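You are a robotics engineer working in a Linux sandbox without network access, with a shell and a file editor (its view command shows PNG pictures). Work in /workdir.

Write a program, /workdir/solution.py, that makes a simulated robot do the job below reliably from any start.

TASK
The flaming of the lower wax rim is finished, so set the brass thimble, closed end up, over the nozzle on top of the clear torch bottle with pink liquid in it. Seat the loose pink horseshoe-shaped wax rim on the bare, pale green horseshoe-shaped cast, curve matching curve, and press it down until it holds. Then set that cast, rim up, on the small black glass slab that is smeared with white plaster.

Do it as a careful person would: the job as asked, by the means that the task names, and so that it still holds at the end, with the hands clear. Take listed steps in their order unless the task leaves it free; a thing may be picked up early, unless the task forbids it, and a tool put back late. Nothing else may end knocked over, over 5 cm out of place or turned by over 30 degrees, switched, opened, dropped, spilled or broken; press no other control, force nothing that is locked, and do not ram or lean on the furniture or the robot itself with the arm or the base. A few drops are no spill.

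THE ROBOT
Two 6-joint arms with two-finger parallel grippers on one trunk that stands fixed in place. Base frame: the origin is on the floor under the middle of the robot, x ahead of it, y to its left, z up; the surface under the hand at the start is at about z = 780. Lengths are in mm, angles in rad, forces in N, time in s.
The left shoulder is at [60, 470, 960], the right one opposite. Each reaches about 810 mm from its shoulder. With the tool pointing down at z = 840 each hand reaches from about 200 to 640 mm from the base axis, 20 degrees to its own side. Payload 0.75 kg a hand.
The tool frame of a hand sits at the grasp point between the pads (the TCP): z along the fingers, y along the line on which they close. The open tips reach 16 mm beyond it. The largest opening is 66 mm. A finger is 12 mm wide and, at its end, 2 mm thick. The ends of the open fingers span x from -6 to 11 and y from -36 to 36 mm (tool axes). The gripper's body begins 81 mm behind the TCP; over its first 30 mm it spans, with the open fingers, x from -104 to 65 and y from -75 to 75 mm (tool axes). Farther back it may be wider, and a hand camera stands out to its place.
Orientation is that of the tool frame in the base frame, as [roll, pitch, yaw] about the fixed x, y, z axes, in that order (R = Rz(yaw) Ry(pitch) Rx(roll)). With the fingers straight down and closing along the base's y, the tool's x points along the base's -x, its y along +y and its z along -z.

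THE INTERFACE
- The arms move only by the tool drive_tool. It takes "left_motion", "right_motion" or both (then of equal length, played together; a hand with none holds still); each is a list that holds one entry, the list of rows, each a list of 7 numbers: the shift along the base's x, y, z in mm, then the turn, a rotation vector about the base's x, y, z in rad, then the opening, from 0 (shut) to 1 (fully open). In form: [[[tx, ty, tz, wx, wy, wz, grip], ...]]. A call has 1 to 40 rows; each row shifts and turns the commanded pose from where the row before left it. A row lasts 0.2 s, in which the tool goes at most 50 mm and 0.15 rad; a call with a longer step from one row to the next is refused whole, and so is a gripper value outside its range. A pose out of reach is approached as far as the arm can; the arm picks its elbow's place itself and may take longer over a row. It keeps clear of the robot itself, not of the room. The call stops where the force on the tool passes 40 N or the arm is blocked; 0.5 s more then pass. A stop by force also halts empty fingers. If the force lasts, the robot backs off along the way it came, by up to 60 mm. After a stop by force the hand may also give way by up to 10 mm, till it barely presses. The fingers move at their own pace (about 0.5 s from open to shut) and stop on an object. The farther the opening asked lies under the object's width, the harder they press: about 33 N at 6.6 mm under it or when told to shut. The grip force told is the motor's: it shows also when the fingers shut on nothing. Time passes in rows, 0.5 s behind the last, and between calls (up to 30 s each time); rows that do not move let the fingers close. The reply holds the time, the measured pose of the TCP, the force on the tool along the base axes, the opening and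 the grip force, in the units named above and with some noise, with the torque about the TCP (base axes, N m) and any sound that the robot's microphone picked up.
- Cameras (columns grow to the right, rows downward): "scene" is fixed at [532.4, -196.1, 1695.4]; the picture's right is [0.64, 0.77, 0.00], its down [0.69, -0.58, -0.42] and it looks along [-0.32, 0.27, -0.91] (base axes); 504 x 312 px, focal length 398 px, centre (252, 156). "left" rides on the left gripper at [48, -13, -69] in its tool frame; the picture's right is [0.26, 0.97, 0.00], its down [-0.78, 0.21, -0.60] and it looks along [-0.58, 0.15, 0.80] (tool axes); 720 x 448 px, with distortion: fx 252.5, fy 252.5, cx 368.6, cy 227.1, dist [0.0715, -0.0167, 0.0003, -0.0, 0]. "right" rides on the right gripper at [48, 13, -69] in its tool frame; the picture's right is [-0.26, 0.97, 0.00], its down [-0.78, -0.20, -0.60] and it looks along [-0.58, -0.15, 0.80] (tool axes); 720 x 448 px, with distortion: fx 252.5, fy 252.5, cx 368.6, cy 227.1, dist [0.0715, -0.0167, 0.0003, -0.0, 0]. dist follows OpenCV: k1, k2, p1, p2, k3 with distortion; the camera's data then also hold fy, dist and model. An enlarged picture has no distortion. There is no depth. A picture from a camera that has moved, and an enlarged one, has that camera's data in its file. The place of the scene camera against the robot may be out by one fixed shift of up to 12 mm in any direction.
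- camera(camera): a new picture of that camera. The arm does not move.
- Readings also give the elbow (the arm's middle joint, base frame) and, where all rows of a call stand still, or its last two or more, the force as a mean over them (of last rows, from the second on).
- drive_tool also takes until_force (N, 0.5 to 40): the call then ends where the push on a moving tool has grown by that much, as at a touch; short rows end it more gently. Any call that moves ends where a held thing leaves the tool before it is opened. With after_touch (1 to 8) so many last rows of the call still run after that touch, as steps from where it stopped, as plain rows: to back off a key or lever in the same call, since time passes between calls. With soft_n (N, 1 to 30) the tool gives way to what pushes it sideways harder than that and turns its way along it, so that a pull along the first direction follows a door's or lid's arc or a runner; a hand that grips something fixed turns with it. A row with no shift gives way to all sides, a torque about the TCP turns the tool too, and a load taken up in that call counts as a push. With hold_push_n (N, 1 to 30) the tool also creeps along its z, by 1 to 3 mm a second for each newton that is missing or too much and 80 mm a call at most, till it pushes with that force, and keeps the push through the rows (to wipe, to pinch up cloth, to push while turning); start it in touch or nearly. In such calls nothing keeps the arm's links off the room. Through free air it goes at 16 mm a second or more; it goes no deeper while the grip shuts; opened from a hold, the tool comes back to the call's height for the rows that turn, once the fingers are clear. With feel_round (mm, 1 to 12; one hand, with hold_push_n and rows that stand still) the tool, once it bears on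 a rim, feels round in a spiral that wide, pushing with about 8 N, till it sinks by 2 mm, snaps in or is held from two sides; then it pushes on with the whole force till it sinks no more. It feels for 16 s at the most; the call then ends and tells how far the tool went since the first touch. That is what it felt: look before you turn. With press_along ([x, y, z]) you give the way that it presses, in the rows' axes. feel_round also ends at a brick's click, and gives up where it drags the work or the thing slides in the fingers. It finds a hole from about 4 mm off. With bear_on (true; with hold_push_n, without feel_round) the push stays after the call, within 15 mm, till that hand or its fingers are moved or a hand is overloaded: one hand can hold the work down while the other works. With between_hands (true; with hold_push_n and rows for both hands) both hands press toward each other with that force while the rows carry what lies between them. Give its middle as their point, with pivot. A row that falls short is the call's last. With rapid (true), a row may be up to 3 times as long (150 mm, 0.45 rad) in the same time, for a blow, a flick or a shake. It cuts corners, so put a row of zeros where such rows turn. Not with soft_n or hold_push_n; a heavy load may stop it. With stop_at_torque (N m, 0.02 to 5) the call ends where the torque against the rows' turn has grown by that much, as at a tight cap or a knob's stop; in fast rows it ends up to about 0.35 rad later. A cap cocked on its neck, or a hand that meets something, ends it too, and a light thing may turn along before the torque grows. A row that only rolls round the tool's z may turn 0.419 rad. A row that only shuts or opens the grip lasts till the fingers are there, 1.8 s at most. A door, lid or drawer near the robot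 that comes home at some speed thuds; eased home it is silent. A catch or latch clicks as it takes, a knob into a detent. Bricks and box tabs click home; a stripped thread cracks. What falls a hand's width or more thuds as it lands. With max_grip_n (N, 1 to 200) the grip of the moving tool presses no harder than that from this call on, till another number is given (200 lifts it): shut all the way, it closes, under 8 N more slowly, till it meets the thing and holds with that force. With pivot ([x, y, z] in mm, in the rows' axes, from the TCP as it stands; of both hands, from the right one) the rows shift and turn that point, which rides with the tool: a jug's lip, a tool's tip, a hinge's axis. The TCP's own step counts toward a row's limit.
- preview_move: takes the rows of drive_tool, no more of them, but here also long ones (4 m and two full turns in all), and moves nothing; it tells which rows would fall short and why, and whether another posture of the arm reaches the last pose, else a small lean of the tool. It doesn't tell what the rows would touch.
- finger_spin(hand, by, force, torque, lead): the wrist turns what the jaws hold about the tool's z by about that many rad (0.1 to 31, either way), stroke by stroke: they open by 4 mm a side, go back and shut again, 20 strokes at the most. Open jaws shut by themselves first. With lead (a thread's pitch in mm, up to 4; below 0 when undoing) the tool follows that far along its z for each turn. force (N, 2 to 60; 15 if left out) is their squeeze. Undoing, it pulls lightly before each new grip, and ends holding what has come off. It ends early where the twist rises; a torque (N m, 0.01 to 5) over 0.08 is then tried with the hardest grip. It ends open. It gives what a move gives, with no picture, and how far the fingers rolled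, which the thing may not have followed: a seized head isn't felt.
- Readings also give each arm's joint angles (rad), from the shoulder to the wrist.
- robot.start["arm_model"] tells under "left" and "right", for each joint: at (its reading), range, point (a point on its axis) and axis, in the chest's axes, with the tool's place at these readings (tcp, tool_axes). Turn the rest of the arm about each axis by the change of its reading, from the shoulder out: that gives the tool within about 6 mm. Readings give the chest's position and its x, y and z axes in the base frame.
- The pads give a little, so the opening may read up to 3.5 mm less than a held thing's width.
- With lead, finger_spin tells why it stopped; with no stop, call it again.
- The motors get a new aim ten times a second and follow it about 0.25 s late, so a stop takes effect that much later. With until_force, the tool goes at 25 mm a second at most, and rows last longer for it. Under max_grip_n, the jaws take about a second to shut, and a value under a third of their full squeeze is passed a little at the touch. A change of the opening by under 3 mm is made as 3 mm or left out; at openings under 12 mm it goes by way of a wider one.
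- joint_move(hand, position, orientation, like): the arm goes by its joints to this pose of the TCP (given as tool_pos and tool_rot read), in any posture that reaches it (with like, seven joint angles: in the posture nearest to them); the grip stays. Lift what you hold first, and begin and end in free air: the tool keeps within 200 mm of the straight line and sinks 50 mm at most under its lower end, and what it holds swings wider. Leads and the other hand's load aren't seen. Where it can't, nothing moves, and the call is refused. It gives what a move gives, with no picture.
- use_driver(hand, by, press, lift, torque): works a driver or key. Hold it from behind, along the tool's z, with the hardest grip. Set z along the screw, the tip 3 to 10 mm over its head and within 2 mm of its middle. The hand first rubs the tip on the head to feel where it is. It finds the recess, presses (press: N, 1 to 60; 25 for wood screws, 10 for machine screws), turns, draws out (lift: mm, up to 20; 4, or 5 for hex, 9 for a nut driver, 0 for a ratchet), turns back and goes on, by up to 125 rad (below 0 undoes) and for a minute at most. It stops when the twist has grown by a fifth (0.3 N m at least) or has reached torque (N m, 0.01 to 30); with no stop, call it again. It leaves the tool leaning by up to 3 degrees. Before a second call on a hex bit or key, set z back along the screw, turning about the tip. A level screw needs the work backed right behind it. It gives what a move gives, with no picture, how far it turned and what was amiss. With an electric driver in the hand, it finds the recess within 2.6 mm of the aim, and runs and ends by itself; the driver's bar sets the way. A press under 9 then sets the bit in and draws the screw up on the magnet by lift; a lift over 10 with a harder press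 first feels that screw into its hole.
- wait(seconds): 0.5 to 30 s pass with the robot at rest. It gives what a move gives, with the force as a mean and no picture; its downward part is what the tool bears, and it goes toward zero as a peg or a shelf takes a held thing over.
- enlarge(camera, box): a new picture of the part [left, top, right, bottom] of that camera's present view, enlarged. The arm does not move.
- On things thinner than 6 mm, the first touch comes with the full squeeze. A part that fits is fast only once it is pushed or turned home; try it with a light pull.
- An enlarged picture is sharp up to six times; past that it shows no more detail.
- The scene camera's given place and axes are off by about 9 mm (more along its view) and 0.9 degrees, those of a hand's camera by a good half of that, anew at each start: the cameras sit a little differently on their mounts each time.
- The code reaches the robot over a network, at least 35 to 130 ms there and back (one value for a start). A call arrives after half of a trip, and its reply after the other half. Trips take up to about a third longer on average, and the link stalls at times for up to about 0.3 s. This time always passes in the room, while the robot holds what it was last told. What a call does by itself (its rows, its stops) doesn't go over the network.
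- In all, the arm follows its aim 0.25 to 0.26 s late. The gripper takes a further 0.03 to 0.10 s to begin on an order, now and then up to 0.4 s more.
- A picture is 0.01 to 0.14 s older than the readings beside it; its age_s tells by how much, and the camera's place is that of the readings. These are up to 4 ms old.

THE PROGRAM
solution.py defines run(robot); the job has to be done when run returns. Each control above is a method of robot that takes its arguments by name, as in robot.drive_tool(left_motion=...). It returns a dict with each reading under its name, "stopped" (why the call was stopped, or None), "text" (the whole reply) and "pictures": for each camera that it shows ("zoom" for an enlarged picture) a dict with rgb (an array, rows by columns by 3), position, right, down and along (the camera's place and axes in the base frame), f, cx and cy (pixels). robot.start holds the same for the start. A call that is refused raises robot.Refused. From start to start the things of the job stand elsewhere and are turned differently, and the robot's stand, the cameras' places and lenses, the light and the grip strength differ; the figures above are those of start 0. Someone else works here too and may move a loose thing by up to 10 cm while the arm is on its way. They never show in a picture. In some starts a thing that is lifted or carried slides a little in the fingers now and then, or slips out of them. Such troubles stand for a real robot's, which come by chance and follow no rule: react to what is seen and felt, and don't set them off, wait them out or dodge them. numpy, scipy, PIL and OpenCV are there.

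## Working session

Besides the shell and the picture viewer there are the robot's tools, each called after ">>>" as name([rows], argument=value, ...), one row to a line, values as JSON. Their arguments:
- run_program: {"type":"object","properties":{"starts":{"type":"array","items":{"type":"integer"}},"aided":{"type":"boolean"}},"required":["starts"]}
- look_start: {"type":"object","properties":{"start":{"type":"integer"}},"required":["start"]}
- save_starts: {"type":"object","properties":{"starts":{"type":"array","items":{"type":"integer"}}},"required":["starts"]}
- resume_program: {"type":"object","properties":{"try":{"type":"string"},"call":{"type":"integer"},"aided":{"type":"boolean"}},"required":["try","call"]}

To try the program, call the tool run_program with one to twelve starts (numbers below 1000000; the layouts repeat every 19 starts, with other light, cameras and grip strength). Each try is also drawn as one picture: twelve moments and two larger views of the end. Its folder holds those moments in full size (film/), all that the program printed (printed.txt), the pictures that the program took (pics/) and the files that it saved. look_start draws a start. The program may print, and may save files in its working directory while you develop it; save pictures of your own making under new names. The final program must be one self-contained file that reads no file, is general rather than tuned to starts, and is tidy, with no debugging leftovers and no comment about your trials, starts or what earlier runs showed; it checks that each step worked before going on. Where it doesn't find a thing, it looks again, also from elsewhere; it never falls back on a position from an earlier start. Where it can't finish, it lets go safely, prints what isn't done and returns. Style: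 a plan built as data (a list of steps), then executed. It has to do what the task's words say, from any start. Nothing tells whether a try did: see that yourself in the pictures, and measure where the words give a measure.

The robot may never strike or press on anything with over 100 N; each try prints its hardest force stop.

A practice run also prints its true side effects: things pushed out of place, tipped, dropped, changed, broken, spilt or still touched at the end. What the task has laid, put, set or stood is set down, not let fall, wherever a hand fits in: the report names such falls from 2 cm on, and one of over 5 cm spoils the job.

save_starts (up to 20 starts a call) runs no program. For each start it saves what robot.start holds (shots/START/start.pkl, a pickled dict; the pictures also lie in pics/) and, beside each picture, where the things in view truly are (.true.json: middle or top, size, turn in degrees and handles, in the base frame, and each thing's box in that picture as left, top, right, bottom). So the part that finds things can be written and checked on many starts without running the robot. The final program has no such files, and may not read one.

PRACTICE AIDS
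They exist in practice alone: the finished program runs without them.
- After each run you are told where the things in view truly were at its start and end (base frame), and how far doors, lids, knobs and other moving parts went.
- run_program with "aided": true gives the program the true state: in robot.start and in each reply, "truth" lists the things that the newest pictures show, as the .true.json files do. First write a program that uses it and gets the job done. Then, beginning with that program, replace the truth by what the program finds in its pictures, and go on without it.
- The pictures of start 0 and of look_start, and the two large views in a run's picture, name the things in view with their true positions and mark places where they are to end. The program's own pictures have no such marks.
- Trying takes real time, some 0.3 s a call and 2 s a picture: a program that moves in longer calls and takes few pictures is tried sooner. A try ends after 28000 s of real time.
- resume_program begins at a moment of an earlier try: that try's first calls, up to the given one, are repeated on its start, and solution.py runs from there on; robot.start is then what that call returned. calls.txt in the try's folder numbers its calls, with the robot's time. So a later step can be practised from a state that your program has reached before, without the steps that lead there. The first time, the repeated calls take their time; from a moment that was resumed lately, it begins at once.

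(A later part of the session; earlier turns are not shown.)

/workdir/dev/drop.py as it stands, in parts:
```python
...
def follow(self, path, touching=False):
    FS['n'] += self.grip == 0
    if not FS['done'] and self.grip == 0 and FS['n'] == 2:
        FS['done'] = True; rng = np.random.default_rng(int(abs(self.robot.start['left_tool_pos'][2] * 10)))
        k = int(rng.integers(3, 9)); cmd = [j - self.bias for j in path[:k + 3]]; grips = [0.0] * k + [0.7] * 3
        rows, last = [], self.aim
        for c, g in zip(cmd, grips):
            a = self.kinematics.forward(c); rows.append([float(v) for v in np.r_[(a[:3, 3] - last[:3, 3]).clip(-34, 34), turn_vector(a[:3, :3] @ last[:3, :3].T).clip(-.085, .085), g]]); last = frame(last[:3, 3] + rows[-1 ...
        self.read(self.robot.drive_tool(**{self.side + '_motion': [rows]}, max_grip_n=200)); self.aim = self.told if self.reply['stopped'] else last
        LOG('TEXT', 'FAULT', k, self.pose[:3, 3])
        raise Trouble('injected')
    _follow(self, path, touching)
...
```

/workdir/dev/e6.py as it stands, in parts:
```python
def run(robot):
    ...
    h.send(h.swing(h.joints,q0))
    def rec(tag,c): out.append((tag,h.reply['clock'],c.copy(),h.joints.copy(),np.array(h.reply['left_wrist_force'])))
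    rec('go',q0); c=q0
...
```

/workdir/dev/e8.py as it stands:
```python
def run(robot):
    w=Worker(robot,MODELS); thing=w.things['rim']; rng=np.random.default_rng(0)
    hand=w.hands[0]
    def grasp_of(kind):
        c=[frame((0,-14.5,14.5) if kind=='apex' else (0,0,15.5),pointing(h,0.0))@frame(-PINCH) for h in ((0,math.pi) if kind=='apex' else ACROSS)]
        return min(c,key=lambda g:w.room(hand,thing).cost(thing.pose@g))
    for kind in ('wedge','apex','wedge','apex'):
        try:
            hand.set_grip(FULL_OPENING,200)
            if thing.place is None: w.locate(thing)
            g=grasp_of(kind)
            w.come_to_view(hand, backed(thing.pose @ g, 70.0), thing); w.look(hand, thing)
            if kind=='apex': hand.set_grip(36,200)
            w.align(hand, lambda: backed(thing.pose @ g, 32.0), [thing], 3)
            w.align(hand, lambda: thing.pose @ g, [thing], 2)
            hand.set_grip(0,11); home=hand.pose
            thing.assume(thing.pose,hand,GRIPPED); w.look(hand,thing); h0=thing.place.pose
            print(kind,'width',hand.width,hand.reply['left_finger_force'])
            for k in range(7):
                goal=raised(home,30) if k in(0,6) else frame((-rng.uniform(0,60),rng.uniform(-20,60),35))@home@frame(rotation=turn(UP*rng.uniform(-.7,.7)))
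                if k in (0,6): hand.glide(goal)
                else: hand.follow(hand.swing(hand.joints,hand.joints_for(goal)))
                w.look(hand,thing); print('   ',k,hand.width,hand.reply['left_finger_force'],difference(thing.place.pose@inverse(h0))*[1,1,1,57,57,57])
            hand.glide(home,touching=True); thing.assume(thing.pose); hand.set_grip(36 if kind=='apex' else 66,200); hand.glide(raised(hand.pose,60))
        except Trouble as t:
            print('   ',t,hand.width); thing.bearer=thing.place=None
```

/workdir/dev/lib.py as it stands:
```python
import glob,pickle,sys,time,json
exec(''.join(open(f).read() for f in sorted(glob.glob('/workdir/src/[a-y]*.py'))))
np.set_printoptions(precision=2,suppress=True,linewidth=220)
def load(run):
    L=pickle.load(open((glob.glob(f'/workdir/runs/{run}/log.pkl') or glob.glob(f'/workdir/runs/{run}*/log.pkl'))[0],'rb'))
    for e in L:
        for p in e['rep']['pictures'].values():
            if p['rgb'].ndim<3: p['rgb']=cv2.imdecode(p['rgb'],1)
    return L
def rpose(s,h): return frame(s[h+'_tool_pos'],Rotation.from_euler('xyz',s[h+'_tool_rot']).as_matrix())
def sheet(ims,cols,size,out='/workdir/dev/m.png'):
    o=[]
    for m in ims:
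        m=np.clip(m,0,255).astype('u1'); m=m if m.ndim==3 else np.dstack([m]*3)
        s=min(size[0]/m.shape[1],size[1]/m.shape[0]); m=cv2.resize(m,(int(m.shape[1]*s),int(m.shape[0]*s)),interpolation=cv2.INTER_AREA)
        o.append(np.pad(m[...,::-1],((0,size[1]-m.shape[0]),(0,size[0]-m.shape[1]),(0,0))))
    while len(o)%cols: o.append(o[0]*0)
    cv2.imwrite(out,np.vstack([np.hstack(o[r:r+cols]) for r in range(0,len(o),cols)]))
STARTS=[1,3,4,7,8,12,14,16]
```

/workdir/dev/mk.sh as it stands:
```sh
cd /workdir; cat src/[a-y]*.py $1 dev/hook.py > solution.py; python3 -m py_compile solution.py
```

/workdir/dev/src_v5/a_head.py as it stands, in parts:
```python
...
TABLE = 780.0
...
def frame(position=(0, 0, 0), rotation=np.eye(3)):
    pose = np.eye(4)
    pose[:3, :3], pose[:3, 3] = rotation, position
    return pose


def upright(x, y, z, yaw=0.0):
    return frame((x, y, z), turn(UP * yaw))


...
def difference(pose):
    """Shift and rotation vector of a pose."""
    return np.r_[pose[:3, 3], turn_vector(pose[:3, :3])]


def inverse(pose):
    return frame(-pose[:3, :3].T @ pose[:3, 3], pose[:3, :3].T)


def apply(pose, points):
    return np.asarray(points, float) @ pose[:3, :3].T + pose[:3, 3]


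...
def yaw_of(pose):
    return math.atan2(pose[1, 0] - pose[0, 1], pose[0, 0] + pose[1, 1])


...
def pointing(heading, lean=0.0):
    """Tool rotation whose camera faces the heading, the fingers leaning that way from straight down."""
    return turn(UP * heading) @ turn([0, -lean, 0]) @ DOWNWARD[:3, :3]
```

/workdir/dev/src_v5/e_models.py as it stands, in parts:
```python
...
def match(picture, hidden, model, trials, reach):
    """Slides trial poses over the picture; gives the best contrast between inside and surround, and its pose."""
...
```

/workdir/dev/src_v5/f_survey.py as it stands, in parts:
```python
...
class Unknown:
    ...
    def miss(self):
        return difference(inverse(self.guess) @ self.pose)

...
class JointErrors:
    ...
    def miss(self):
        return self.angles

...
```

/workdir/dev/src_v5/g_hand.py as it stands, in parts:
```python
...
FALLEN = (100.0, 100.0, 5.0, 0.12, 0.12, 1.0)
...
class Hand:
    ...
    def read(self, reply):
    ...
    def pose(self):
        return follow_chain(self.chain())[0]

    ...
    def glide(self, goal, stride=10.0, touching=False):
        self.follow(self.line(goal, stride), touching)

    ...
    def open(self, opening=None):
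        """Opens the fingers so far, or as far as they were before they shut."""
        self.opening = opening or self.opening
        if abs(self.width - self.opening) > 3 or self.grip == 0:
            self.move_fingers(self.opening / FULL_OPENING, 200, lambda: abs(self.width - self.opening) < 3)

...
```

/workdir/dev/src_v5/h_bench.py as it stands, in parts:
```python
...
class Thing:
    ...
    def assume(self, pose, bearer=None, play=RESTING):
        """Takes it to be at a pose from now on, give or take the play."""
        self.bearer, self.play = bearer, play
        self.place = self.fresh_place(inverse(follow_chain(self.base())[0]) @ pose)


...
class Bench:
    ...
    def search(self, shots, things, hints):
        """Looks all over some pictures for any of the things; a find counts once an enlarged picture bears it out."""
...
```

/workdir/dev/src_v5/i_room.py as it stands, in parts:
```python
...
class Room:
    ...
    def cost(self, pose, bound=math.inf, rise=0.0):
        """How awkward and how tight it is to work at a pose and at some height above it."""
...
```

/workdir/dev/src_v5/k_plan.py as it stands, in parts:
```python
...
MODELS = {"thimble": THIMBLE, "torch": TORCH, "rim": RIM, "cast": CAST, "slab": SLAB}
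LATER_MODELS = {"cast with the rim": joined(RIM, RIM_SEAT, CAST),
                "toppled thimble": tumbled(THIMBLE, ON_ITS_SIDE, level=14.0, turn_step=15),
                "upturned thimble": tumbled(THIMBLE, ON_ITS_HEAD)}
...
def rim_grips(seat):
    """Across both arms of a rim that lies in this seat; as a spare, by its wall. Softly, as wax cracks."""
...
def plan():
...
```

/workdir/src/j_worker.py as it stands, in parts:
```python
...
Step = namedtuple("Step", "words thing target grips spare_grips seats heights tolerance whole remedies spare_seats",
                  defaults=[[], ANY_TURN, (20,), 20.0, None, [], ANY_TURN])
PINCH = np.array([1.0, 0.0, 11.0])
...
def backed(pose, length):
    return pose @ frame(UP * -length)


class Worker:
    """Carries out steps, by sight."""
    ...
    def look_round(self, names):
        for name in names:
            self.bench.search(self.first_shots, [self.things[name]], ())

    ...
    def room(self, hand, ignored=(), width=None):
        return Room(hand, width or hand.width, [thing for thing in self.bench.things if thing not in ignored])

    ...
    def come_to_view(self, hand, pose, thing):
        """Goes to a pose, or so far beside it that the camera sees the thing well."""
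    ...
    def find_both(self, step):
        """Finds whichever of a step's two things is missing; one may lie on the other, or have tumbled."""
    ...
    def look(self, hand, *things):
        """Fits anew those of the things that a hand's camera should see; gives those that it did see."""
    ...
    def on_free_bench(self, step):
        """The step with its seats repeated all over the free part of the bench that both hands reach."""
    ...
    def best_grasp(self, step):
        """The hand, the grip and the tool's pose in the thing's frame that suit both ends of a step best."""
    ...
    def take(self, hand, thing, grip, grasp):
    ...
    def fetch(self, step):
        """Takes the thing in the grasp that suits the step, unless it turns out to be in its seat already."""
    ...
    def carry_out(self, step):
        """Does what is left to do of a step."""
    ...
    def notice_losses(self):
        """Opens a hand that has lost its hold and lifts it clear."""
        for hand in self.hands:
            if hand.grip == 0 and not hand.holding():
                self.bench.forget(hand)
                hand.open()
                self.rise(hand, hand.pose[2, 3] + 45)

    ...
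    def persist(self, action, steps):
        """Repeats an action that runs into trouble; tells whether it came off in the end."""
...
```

View /workdir/runs/028_start117/film.png

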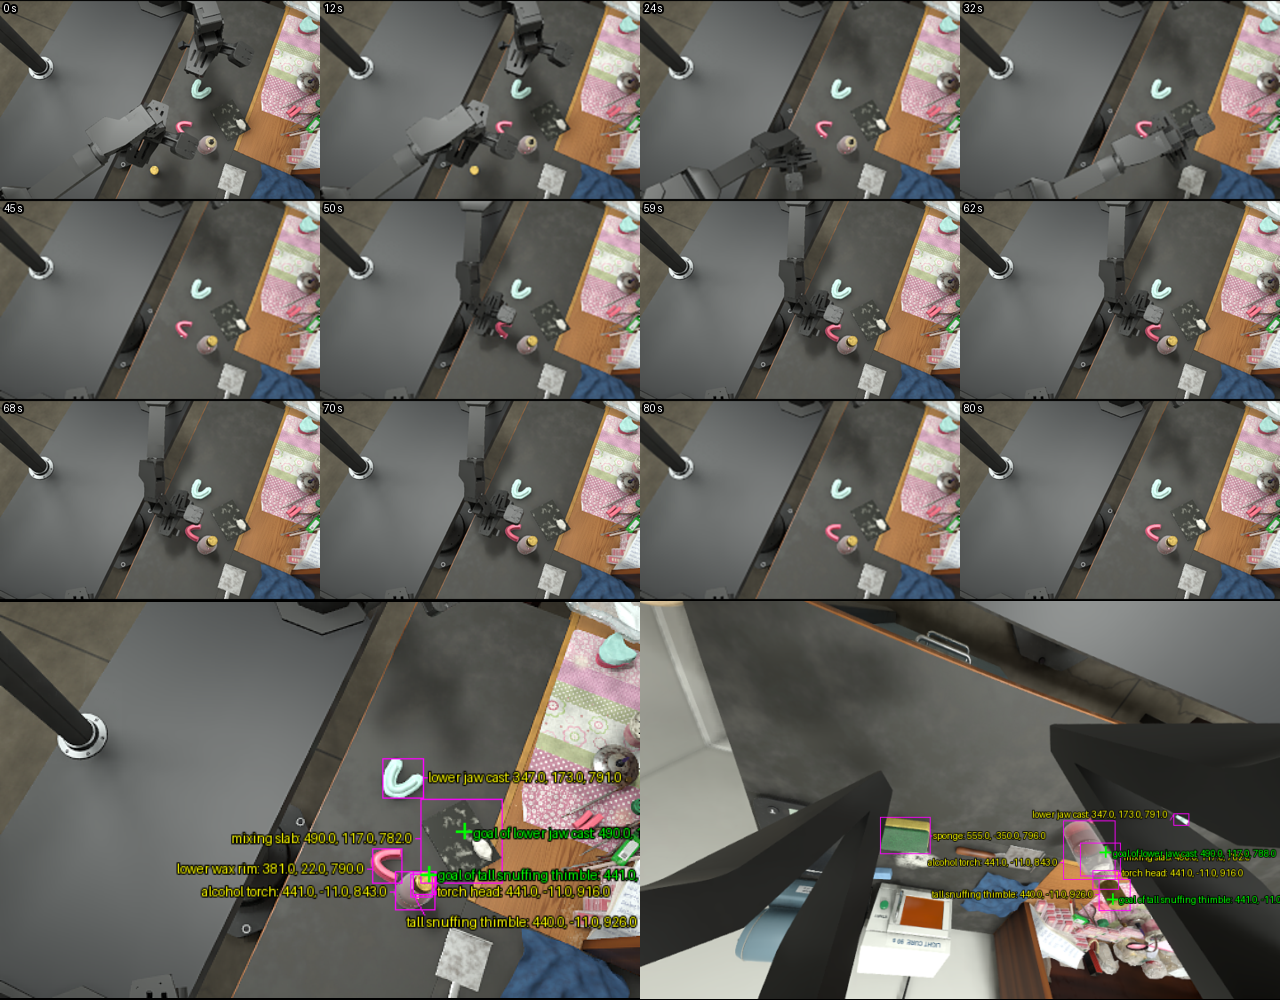

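View /workdir/runs/028_start114/film.png

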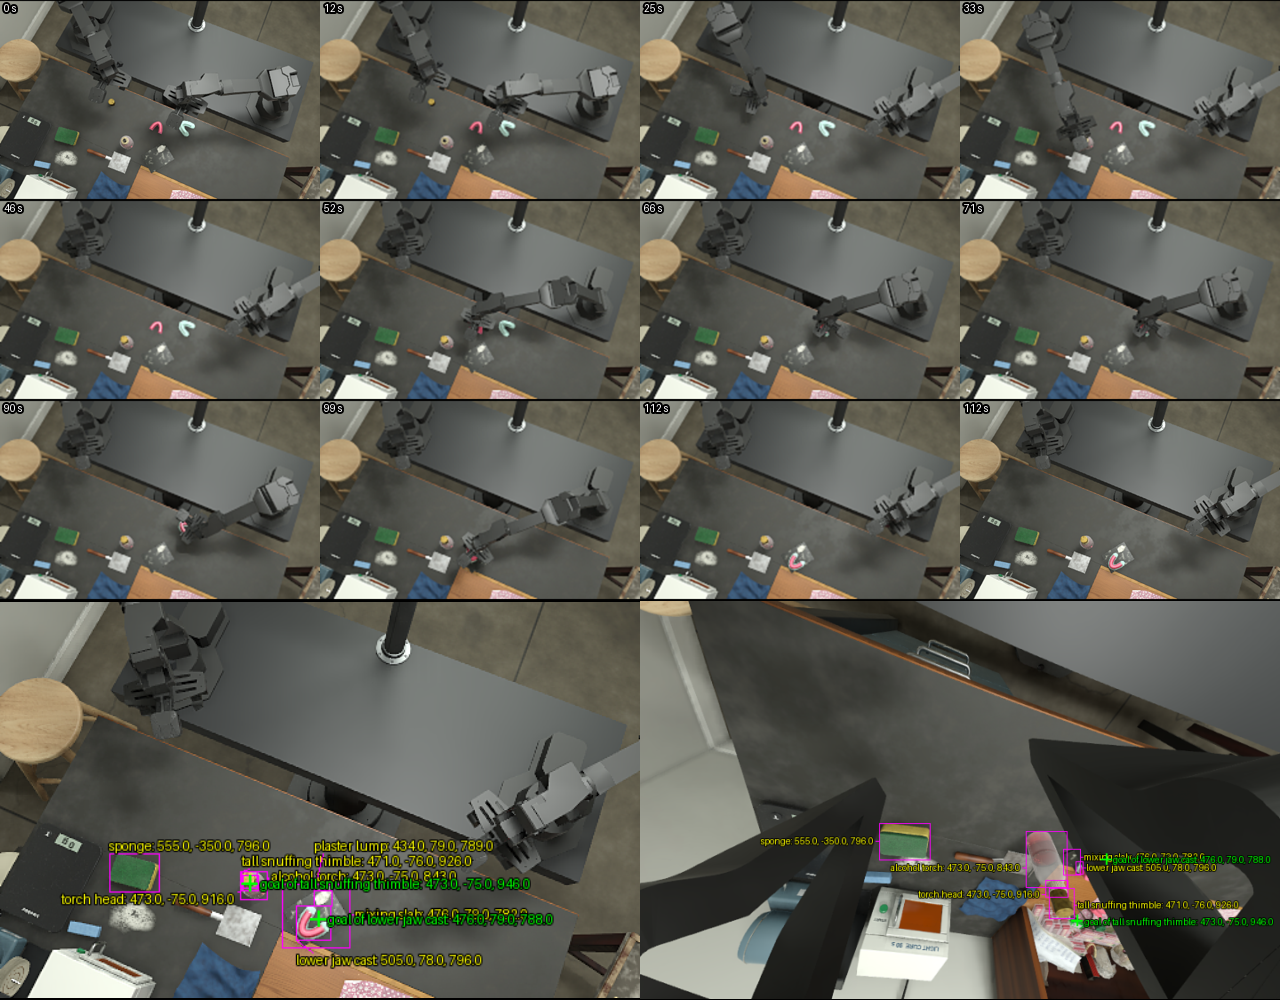

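```bash
cd /workdir/dev; export OMP_NUM_THREADS=1; cat > _t.py <<'E'
from lib import *
L=load('028_start117')
for i in range(33,39):
    r=L[i]['rep']; print(i,L[i]['f'],r.get('clock'),r['left_grip_width'],r['left_finger_force'],r['left_tool_pos'],r['left_wrist_force'],repr(r['text'].split('clock')[0]),[l for l in r['text'].split('\n') if 'heard' in l])
ims=[L[34]['rep']['pictures']['zoom']['rgb']]
for i in (35,36,37):
    p=L[i]['rep']['pictures']; print(i,list(p))
    if 'left' in p: ims.append(p['left']['rgb'][100:400,200:560])
sheet(ims,2,(560,400))
E
python3 _t.py; ls ../runs/028_start117/pics | sed -n 1,200p | tr '\n' ' ' | cut -c1-900
```

```text
33 drive_tool 51.9 65.9 0.0 [355.3, 32.4, 801.0] [-5.4, 10.8, 5.0] '' []
000_left.json 000_left.png 000_right.json 000_right.png 000_scene.json 000_scene.png 001_zoom.json 001_zoom.png 002_zoom.json 002_zoom.png 003_zoom.json 003_zoom.png 004_zoom.json 004_zoom.png 005_zoom.json 005_zoom.png 010_zoom.json 010_zoom.png 012_zoom.json 012_zoom.png 014_zoom.json 014_zoom.png 018_zoom.json 018_zoom.png 021_zoom.json 021_zoom.png 023_zoom.json 023_zoom.png 025_zoom.json 025_zoom.png 029_zoom.json 029_zoom.png 032_zoom.json 032_zoom.png 036_zoom.json 036_zoom.png 039_zoom.json 039_zoom.png 041_zoom.json 041_zoom.png 048_left.json 048_left.png 049_right.json 049_right.png 050_scene.json 050_scene.png 051_zoom.json 051_zoom.png 052_left.json 052_left.png 053_right.json 053_right.png 054_scene.json 054_scene.png 055_zoom.json 055_zoom.png 056_left.json 056_left.png 057_right.json 057_right.png 058_scene.json 058_scene.png 059_zoom.json 059_zoom.png 060_left.json 060_leTraceback (most recent call last):
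  File "/workdir/dev/_t.py", line 4, in <module>
    r=L[i]['rep']; print(i,L[i]['f'],r.get('clock'),r['left_grip_width'],r['left_finger_force'],r['left_tool_pos'],r['left_wrist_force'],repr(r['text'].split('clock')[0]),[l for l in r['text'].split('\n') if 'heard' in l])
                                                    ~^^^^^^^^^^^^^^^^^^^
KeyError: 'left_grip_width'
```

View /workdir/dev/m.png

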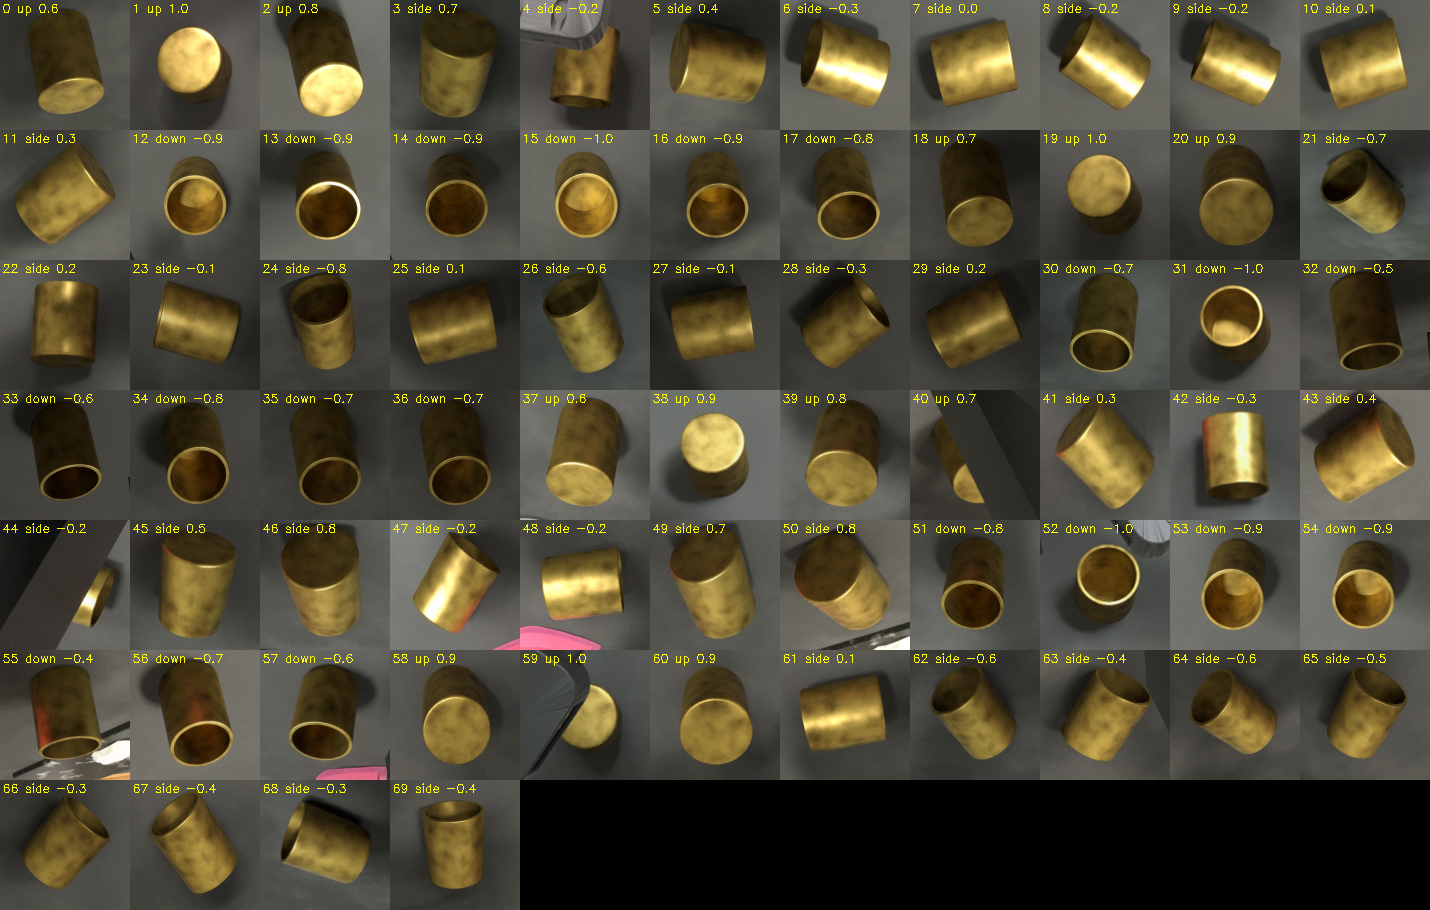

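```bash
cd /workdir/dev; export OMP_NUM_THREADS=1; cat > _t.py <<'E'
from lib import *
L=load('028_start117')
for i in range(33,39):
    r=L[i]['rep']
    if L[i]['f']=='drive_tool': print(i,r.get('clock'),r['left_grip_width'],r['left_finger_force'],r['left_tool_pos'],r['left_wrist_force'],repr(r['text'].split('clock')[0]),[l for l in r['text'].split('\n') if 'heard' in l],list(r['pictures']))
sheet([L[i]['rep']['pictures']['zoom']['rgb'] for i in (34,43)],2,(560,400))
E
python3 _t.py; grep -h "grasp [0-9]" ../runs/02[34589]*/dev.txt | awk '{print}' | grep ", 66, " | sed 's/.*array(\[//; s/\]))//; s/,/ /g' | awk '{printf "%d ", (57.3*atan2(sqrt($1*$1+$2*$2),-$3))+.5}'
```

```text
33 51.9 65.9 0.0 [355.3, 32.4, 801.0] [-5.4, 10.8, 5.0] '' [] []
35 53.4 42.1 0.0 [355.4, 32.3, 800.2] [1.0, -2.7, -2.0] '' [] []
36 54.8 14.0 0.0 [355.1, 32.3, 800.0] [-0.2, -3.0, -1.1] '' [] []
37 56.1 65.9 0.0 [355.2, 32.3, 800.1] [1.4, -3.4, -0.3] '' [] []
38 57.5 65.9 0.2 [355.1, 32.8, 841.0] [-0.8, 3.8, -8.1] '' [] []
```

View /workdir/dev/m.png

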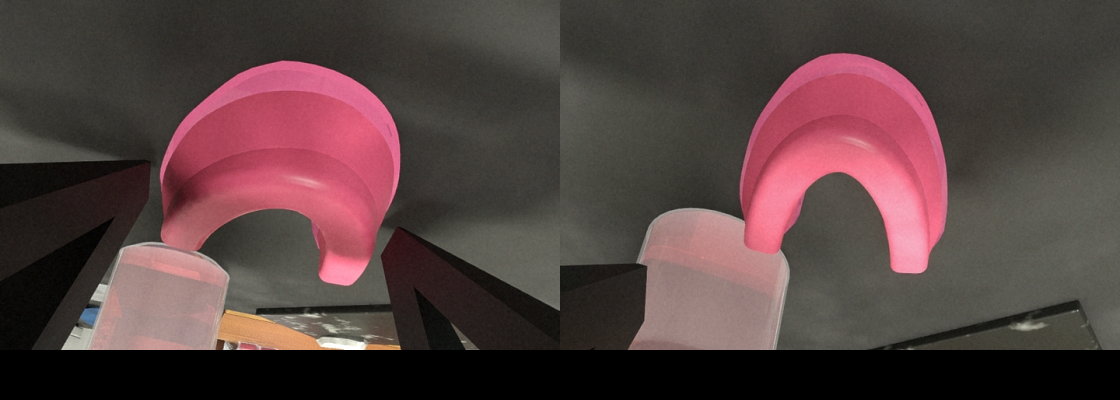

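```bash
cd /workdir; cat > dev/squirt.py <<'E'


# dev only: which holds across the rim let it slide out as the fingers shut
def run(robot):
    steps, w = plan(), Worker(robot, {**MODELS, **LATER_MODELS})
    w.look_round(MODELS); rim = w.things['rim']; hand = w.hands[0]
    def home(_):
        w.notice_losses(); w.find_both(steps[1])
        st = Step('x', 'rim', 'bench', rim_grips(np.eye(4))[1], seats=[upright(0, 0, 0, -math.pi / 2)])
        taken = np.vstack([apply(o.pose, o.bulk) for o in w.bench.things if o.place and o is not rim])
        spots = [frame((x, y, 0)) for x in (330, 350) for y in range(-20, 261, 20)]
        s = max(spots, key=lambda s: min(np.linalg.norm((taken - s[:3, 3] - d)[:, :2], axis=1).min() for d in ([0, 0, 0], [40, 0, 0])))
        w.carry_out(st._replace(seats=[s @ st.seats[0]]))
    w.persist(home, None)
    for lean, y in [(0.6, 13), (0.6, 9), (0.6, 16), (0.75, 13), (0.75, 16), (0.35, 9), (0.35, 13), (0.2, 6), (0.2, 9), (0.6, 13), (-0.4, 9), (-0.4, 13), (0.6, 6), (0.75, 9)]:
        g = rim_grips(np.eye(4))[0][0]; grasp = frame((0, y, 15), pointing(math.pi / 2, lean)) @ frame(-PINCH)
        if w.room(hand, [rim]).cost(rim.pose @ grasp, rise=40.) == math.inf: print(lean, y, 'n/a'); continue
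        try:
            w.come_to_view(hand, backed(rim.pose @ grasp, 70.), rim); w.look(hand, rim); before = rim.pose
            w.take(hand, rim, g, grasp); wd, sq = hand.width, hand.squeeze; w.look(hand, rim)
            rim.assume(upright(*rim.pose[:2, 3], TABLE, yaw_of(rim.pose)), play=FALLEN); hand.open(); hand.glide(backed(hand.pose, 55.)); w.look(hand, rim)
            print(lean, y, 'ok', wd, sq, np.round(difference(inverse(before) @ rim.pose)[[0, 1, 5]] * [1, 1, 57], 1))
        except Trouble as t:
            print(lean, y, 'TROUBLE', t); w.persist(home, None)
E
bash dev/mk.sh dev/squirt.py
```

```text
(no output)
```

>>> run_program(starts=[117,122,124], aided=true)

```text
start 117: the program ran to its end; ended at 316 s after 280 calls; force stops 0; side effects: none; picture: runs/029_start117/film.png
truly, at the start (base frame, mm): tall snuffing thimble middle [314.0, -157.0, 797.0], turned -54.0 degrees; torch head middle [441.0, -11.0, 916.0], turned 86.0 degrees; lower jaw cast middle [347.0, 173.0, 791.0], turned -15.0 degrees; mixing slab middle [490.0, 117.0, 782.0], turned -38.0 degrees; alcohol torch middle [441.0, -11.0, 843.0], turned 86.0 degrees; lower wax rim middle [344.0, 20.0, 790.0], turned -90.0 degrees; plaster lump middle [532.0, 116.0, 789.0], turned -35.0 degrees; hot rim plate middle [570.0, -134.0, 789.0], turned -87.0 degrees
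truly, at the end (base frame, mm): tall snuffing thimble middle [314.0, -157.0, 797.0], turned -54.0 degrees; torch head middle [441.0, -11.0, 916.0], turned 86.0 degrees; lower jaw cast middle [347.0, 173.0, 791.0], turned -15.0 degrees; mixing slab middle [490.0, 117.0, 782.0], turned -38.0 degrees; lower wax rim middle [334.0, 62.0, 790.0], turned -89.0 degrees; alcohol torch middle [441.0, -11.0, 843.0], turned 86.0 degrees; plaster lump middle [532.0, 116.0, 789.0], turned -35.0 degrees; hot rim plate middle [570.0, -134.0, 789.0], turned -87.0 degrees; sponge middle [555.0, -350.0, 796.0]; wax stick middle [679.0, 243.0, 785.0], turned -117.0 degrees; wax stick middle [694.0, 239.0, 786.0], turned -120.0 degrees; wax spatula middle [684.0, 280.0, 790.0], turned -130.0 degrees; wax scoop middle [732.0, 184.0, 783.0], turned 37.0 degrees; tooth box lid middle [757.0, 79.0, 793.0], turned to -0.0 degrees (shut 0.0, open 170.0)
truly, parts that move: tooth box lid turns from 0 (shut) to 170 (open) degrees: -0 at the start, -0 to -0 on the way, -0 at the end; tooth box lid turns from 0 (shut) to 170 (open) degrees: -0 at the start, -0 to -0 on the way, -0 at the end; tooth box lid turns from 0 (shut) to 170 (open) degrees: -0 at the start, -0 to -0 on the way, -0 at the end
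0.6 13 TROUBLE the fingers missed the rim
0.6 9 ok 51.0 11.2 [2.2 0.3 0.2]
0.6 16 TROUBLE the fingers missed the rim
0.75 13 ok 52.9 12.5 [-0.1 -0.3 -0.1]
0.75 16 ok 59.9 10.7 [-0.3 -0.3  0.2]
0.35 9 ok 51.6 11.2 [ 1.  -0.2 -0.6]
0.35 13 ok 52.9 11.8 [-1.6 -0.   0.5]
0.2 6 ok 49.7 9.9 [-1.2 -0.2  0.3]
0.2 9 ok 52.4 12.3 [ 1.1  0.7 -1.3]
0.6 13 ok 52.7 12.5 [ 2.  -0.4 -1.2]
-0.4 9 ok 51.3 11.1 [-1.1 -0.3  0.5]
-0.4 13 ok 52.9 12.3 [-0.3 -0.2  0.5]
0.6 6 ok 50.5 10.3 [ 0.5  0.2 -0.3]
0.75 9 TROUBLE the fingers missed the rim

start 122: the program ran to its end; ended at 259 s after 242 calls; force stops 0; side effects: none; picture: runs/029_start122/film.png
truly, at the start (base frame, mm): tall snuffing thimble middle [340.0, -263.0, 797.0], turned 153.0 degrees; torch head middle [406.0, -211.0, 916.0], turned 79.0 degrees; lower jaw cast middle [302.0, 124.0, 791.0], turned 140.0 degrees; mixing slab middle [496.0, 133.0, 782.0], turned -96.0 degrees; alcohol torch middle [406.0, -211.0, 843.0], turned 79.0 degrees; lower wax rim middle [344.0, -30.0, 790.0], turned -90.0 degrees; plaster lump middle [518.0, 96.0, 789.0], turned -93.0 degrees; hot rim plate middle [570.0, -184.0, 789.0], turned -87.0 degrees; sponge middle [555.0, -400.0, 796.0]
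truly, at the end (base frame, mm): tall snuffing thimble middle [340.0, -263.0, 797.0], turned 153.0 degrees; torch head middle [406.0, -211.0, 916.0], turned 79.0 degrees; lower jaw cast middle [302.0, 124.0, 791.0], turned 140.0 degrees; mixing slab middle [496.0, 133.0, 782.0], turned -96.0 degrees; lower wax rim middle [325.0, 266.0, 790.0], turned -87.0 degrees; plaster lump middle [518.0, 96.0, 789.0], turned -93.0 degrees; alcohol torch middle [406.0, -211.0, 843.0], turned 79.0 degrees; wax spatula middle [684.0, 230.0, 790.0], turned -130.0 degrees; wax stick middle [679.0, 193.0, 785.0], turned -117.0 degrees; wax stick middle [694.0, 189.0, 786.0], turned -120.0 degrees; sponge middle [555.0, -400.0, 796.0]; spirit lamp middle [703.0, 314.0, 802.0], turned -90.0 degrees; flowered table mat middle [693.0, 365.0, 780.0], turned -90.0 degrees; upper wax rim middle [627.0, 533.0, 791.0], turned 142.0 degrees; brass filler cap middle [726.0, 291.0, 806.0], turned -90.0 degrees; hot rim plate middle [570.0, -184.0, 789.0], turned -87.0 degrees
truly, parts that move: tooth box lid turns from 0 (shut) to 170 (open) degrees: -0 at the start, -0 to -0 on the way, -0 at the end; pliers handle turns from 0 (shut) to -22 (open) degrees: 0 at the start, 0 to 0 on the way, 0 at the end
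0.6 13 ok 53.0 11.4 [ 0.1 -0.7 -0.4]
0.6 9 TROUBLE the fingers missed the rim
0.6 16 ok 52.8 10.8 [-0.3  0.4  0.5]
0.75 13 TROUBLE the fingers missed the rim
0.75 16 ok 52.8 10.7 [-0.9 -0.1  0.5]
0.35 9 ok 51.8 10.9 [ 0.6 -0.2 -0.5]
0.35 13 ok 52.8 11.6 [ 1.2 -0.2 -1.5]
0.2 6 ok 49.0 10.8 [-1.7  0.2  1.2]
0.2 9 ok 51.6 11.0 [-0.8  0.1  0.6]
0.6 13 ok 52.1 11.3 [-0.4  0.5  1.2]
-0.4 9 ok 51.4 12.1 [ 0.1 -0.4 -0.4]
-0.4 13 ok 52.8 11.5 [-0.6 -0.   0.4]
0.6 6 ok 49.9 10.6 [-0.5  0.3  0.6]
0.75 9 ok 52.1 10.9 [-0.2 -0.4  0.3]

start 124: the program ran to its end; ended at 219 s after 215 calls; force stops 0; side effects: none; picture: runs/029_start124/film.png
truly, at the start (base frame, mm): tall snuffing thimble middle [372.0, -84.0, 797.0], turned 132.0 degrees; torch head middle [401.0, -193.0, 916.0], turned 62.0 degrees; lower jaw cast middle [318.0, 251.0, 791.0], turned -13.0 degrees; mixing slab middle [469.0, 158.0, 782.0], turned 137.0 degrees; plaster lump middle [427.0, 163.0, 789.0], turned 140.0 degrees; alcohol torch middle [401.0, -193.0, 843.0], turned 62.0 degrees; lower wax rim middle [344.0, 20.0, 790.0], turned -90.0 degrees; hot rim plate middle [570.0, -134.0, 789.0], turned -87.0 degrees
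truly, at the end (base frame, mm): tall snuffing thimble middle [372.0, -84.0, 797.0], turned 132.0 degrees; torch head middle [401.0, -193.0, 916.0], turned 62.0 degrees; lower jaw cast middle [318.0, 251.0, 791.0], turned -13.0 degrees; mixing slab middle [469.0, 158.0, 782.0], turned 137.0 degrees; lower wax rim middle [330.0, 41.0, 790.0], turned -89.0 degrees; plaster lump middle [427.0, 163.0, 789.0], turned 140.0 degrees; alcohol torch middle [401.0, -193.0, 843.0], turned 62.0 degrees; hot rim plate middle [570.0, -134.0, 789.0], turned -87.0 degrees; sponge middle [555.0, -350.0, 796.0]; wax stick middle [679.0, 243.0, 785.0], turned -117.0 degrees; wax stick middle [694.0, 239.0, 786.0], turned -120.0 degrees; blue work cloth middle [739.0, -50.0, 786.0], its own corners [[640.0, 13.0, 783.0], [635.0, -134.0, 786.0], [818.0, -150.0, 781.0], [819.0, 9.0, 785.0]], 95% lying open; wax spatula middle [684.0, 280.0, 790.0], turned -130.0 degrees; wax scoop middle [732.0, 184.0, 783.0], turned 37.0 degrees
truly, parts that move: tooth box lid turns from 0 (shut) to 170 (open) degrees: -0 at the start, -0 to -0 on the way, -0 at the end; tooth box lid turns from 0 (shut) to 170 (open) degrees: -0 at the start, -0 to -0 on the way, -0 at the end; tooth box lid turns from 0 (shut) to 170 (open) degrees: -0 at the start, -0 to -0 on the way, -0 at the end
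0.6 13 ok 53.1 11.7 [-0.8  0.3  1.2]
0.6 9 ok 51.5 10.8 [-1.3  0.   1. ]
0.6 16 ok 52.8 10.9 [-1.4 -0.3 -0.5]
0.75 13 ok 53.1 12.4 [-1.3 -0.2 -1.1]
0.75 16 ok 59.8 11.7 [ 0.1 -0.1  0.1]
0.35 9 ok 51.5 11.0 [-1.  -0.2  0.8]
0.35 13 ok 53.1 11.9 [-0.4 -0.   0.1]
0.2 6 ok 49.9 13.0 [-1.2 -0.3  1.2]
0.2 9 ok 51.2 11.3 [-0.5  0.4  0.5]
0.6 13 ok 52.8 11.4 [ 0.7 -0.3 -0.6]
-0.4 9 ok 51.5 10.8 [-0.3  0.2  0.2]
-0.4 13 ok 52.5 12.2 [-0.6 -0.5  0.1]
0.6 6 ok 50.2 10.0 [-0.3 -0.1  0.3]
0.75 9 TROUBLE the fingers missed the rim
```

```bash
cd /workdir/dev; export OMP_NUM_THREADS=1; cat > _t.py <<'E'
from lib import *
import re
for run in ('029_start117','029_start122','029_start124'):
    L=load(run); lines=open(f'/workdir/runs/{run}/dev.txt').read().splitlines()
    for k,l in enumerate(lines):
        m=re.match(r'\[(\d+)\] width (\S+)',l)
        if not m or 15<float(m[2])<25 and 'TROUBLE' not in lines[k+1]: continue
        i=int(m[1]); bad='TROUBLE' in lines[k+1]
        al=[x for x in lines[:k] if 'align' in x][-1]; seen=[x for x in lines[:k] if 'accept' in x][-1]
        j=max(j for j in range(i) if L[j]['f']=='enlarge')
        ws=[(L[n]['rep']['left_grip_width'],L[n]['rep']['left_finger_force']) for n in range(j+1,i+1)]
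        R=rpose(L[i]['rep'],'left'); lean=math.acos(-R[2,2])
        if lean<.5: continue
        T=lambda n:[(t['centre'],t.get('yaw')) for t in L[n]['rep'].get('truth',[]) if t['name']=='lower wax rim']
        nxt=next((T(n) for n in range(i+1,len(L)) if T(n)),None)
        print(run[-3:],i,'BAD' if bad else 'ok ',f'{lean:.2f}',re.sub(' +',' ',al.split('align')[1]),ws,(T(j),nxt) if bad else '')
E
python3 _t.py
```

```text
117 76 ok  0.56  [-0.9 -1.1 -0.4 0.2 -0. 0. ] [(51.0, 11.2)] 
117 88 ok  0.55  [-1.1 -0.2 0.3 0. -0.2 -0. ] [(40.5, 5.1), (10.5, 0.1)] 
117 133 ok  0.72  [ 0.5 0.5 0.1 -0.2 -0.1 -0. ] [(52.9, 12.5)] 
117 144 ok  0.71  [-1.1 -0.6 -0.9 -0.2 -0.3 -0.2] [(59.9, 10.7)] 
117 205 ok  0.55  [ 1.2 1.3 0. -0.2 -0.2 0.3] [(52.7, 12.5)] 
117 240 ok  0.56  [ 0.4 0.4 -0.3 -0.1 0.2 0.1] [(50.5, 10.3)] 
117 252 ok  0.72  [-1.1 -2. -0.2 -0.2 -0.2 -0.3] [(42.9, 0.2), (11.1, 0.1)] 
122 41 ok  0.59  [ 0.6 1.1 0.2 -0.2 -0.1 0.2] [(53.0, 11.4)] 
122 53 ok  0.57  [-1.8 -0.3 -1.6 0.1 -0.4 -0. ] [(42.2, 0.0), (7.2, 0.0)] 
122 89 ok  0.58  [ 0.2 0.2 0.4 -0.2 -0.3 -0.1] [(52.8, 10.8)] 
122 101 ok  0.74  [-1.3 -1.1 -0.2 0.2 -0.4 -0.4] [(41.8, 0.0), (13.9, 0.1)] 
122 137 ok  0.74  [-0.7 -0.6 -0.6 -0. -0.2 0.3] [(52.8, 10.7)] 
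122 194 ok  0.58  [-1.3 -1. 0.1 0.1 -0. -0.1] [(52.1, 11.3)] 
122 227 ok  0.59  [ 0.2 -0.3 0.8 -0. -0.2 0.3] [(49.9, 10.6)] 
122 238 ok  0.74  [ 0.1 -0.5 0.3 -0.3 -0.2 -0.1] [(52.1, 10.9)] 
124 35 ok  0.60  [-0.6 -0.8 0.9 -0. 0.2 0.1] [(53.1, 11.7)] 
124 46 ok  0.60  [ 0. -0.5 0.4 -0.2 -0. 0.2] [(51.5, 10.8)] 
124 57 ok  0.60  [-0.7 -1. -0.8 0.1 -0.1 0.4] [(52.8, 10.9)] 
124 68 ok  0.75  [ 0.6 0.5 0.1 -0.3 -0.4 -0.2] [(53.1, 12.4)] 
124 79 ok  0.76  [-0.6 -0.3 -0.9 -0.3 -0.1 0.3] [(59.8, 11.7)] 
124 140 ok  0.61  [ 1.8 1.5 1.4 -0.6 0.2 0.1] [(52.8, 11.4)] 
124 173 ok  0.60  [-1. -0.9 -0.3 0.1 -0.4 -0.1] [(50.2, 10.0)] 
124 185 ok  0.76  [-0.4 -0.4 -0.5 0. -0.2 -0. ] [(38.7, 0.5), (10.9, 0.1)] 
```

```bash
cd /workdir/dev; export OMP_NUM_THREADS=1; cat > _t.py <<'E'
import glob,re,math
for d in sorted(glob.glob('/workdir/runs/02[3458]*')):
    o=[]
    for l in open(d+'/dev.txt'):
        m=re.search(r"grasp (\S+) \('(\w+)', (\S+), array\(\[(.*)\]\)",l)
        if m: v=list(map(float,m[4].split(','))); o.append(f"{m[2][0]}{float(m[3]):.0f}:{math.atan2(math.hypot(v[0],v[1]),-v[2]):.2f}")
    if any(float(x.split(':')[1])>.42 for x in o[1:]): print(d.split('/')[-1],int(d.split('start')[1])%19,*o)
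E
python3 _t.py; cat lay.py | head -30
```

```text
023_start12 12 r66:0.10 l66:0.75 l28:0.30 l28:0.15
024_start12 12 r66:0.10 l66:0.75 l66:0.20
024_start26 7 r66:0.25 l66:0.75 l66:0.14 l66:0.20
025_start12 12 r66:0.10 l66:0.75 l66:0.20
025_start16 16 r66:0.55 r66:0.55 l66:0.35 l66:0.35
028_start117 3 r66:0.40 l66:0.60
028_start120 6 r66:0.25 l66:0.20 l66:0.20 r66:0.43 l66:0.20
028_start122 8 r66:0.55 r66:0.55 l66:0.35 l66:0.05
028_start123 9 r66:0.10 r66:0.55 l66:0.20 l66:0.35 l66:0.34


# dev only: lays the thimble down, photographs it, stands it on its head, photographs it
def run(robot):
    import pickle
    rng = np.random.default_rng(int(abs(robot.start['left_tool_pos'][2] * 10)))
    steps, w = plan(), Worker(robot, {**MODELS, **LATER_MODELS}); w.look_round(MODELS)
    th, top, data = w.things['thimble'], w.things['toppled thimble'], []
    def photos(thing, label, n):
        k = 0
        for _ in range(200):
            if k >= n: break
            hand = w.hands[rng.integers(2)]; d = rng.choice([70, 70, 130, 220])
            pose = backed(frame(thing.pose[:3, 3] * [1, 1, 0] + UP * 800, pointing(rng.uniform(-2.2, 2.2), rng.uniform(0, 0.7))), d)
            if w.room(hand).cost(pose) > 1.5: continue
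            w.go_alone(hand, pose); k += 1
            for cam in [w.cameras[hand]] + [w.cameras[None]] * (k == 1) + [w.cameras[o] for o in w.hands if o is not hand] * (k == 2):
                shot = cam.close_up([thing], 20.0)
                if w.bench.spot(shot, thing):
                    data.append((label, cam.name, robot.log[-1]['rep']['pictures'], cam.grey, w.bench.survey.sightings[-1][2].pose, cam.blocked(shot.picture, 1.2)))
                    pickle.dump(data, open('faces.pkl', 'wb'))
    photos(th, 'up', 2)
    grip = Grip([(UP * 17, 0.0)], (0.72, -0.6), 66.0, 29.0, 26)
    seats = [t @ frame(UP * 4, turn([0, -0.25 * s, 0])) @ frame((-17.0 * s, 0, 14.45), turn([0, s * math.pi / 2, 0])) for t in ANY_TURN for s in (1, -1)]
    p = th.pose
    for yaw in rng.permutation(ALL_ROUND):
        th.assume(upright(*p[:3, 3], yaw))
        st = w.on_free_bench(Step('lay', 'thimble', 'bench', [grip], seats=seats))
        if w.best_grasp(st)[0]: break
    w.find_both(st); w.fetch(st); hand = th.bearer; w.deliver(hand, st)
```

```bash
cd /workdir; python3 - <<'E'
s=open('dev/squirt.py').read()
i=s.index('    for lean, y in ['); j=s.index('\n',i)
s=s[:i]+"    rng = np.random.default_rng(int(abs(robot.start['left_tool_pos'][2] * 10))); tally = {}\n    for lean, y in [(l, round(rng.uniform(7, 12), 1)) for l in [0.35] * 12 + [0.2] * 6 + [0.45] * 4 + [-0.4] * 2]:"+s[j:]
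s=s.replace("print(lean, y, 'ok', wd, sq, np.round(difference(inverse(before) @ rim.pose)[[0, 1, 5]] * [1, 1, 57], 1))","tally.setdefault(lean, []).append(round(difference(inverse(before) @ rim.pose)[1]))")
s+='''    print(tally)
    wall = rim_grips(np.eye(4))[1][0]; cases = [(k, l) for k in range(6) for l in (0.45, 0.6, 0.75, -0.45, -0.6)]; n = 0
    for c in rng.permutation(len(cases)):
        k, l = cases[c]; st = w.on_free_bench(Step('x', 'rim', 'bench', [wall._replace(holds=[wall.holds[k]], leans=(l,))]))
        if n >= 8 or w.best_grasp(st)[0] is None: continue
        n += 1
        try:
            w.fetch(st); h = rim.bearer; wd = h.width; m = rim.place.miss() * [1, 1, 1, 57, 57, 57]; w.carry_out(st); print('wall', k, l, h.side, wd, np.round(m).astype(int))
        except Trouble as t:
            print('wall', k, l, 'TROUBLE', t); w.persist(home, None)
'''
open('dev/squirt.py','w').write(s)
E
bash dev/mk.sh dev/squirt.py
```

```text
(no output)
```

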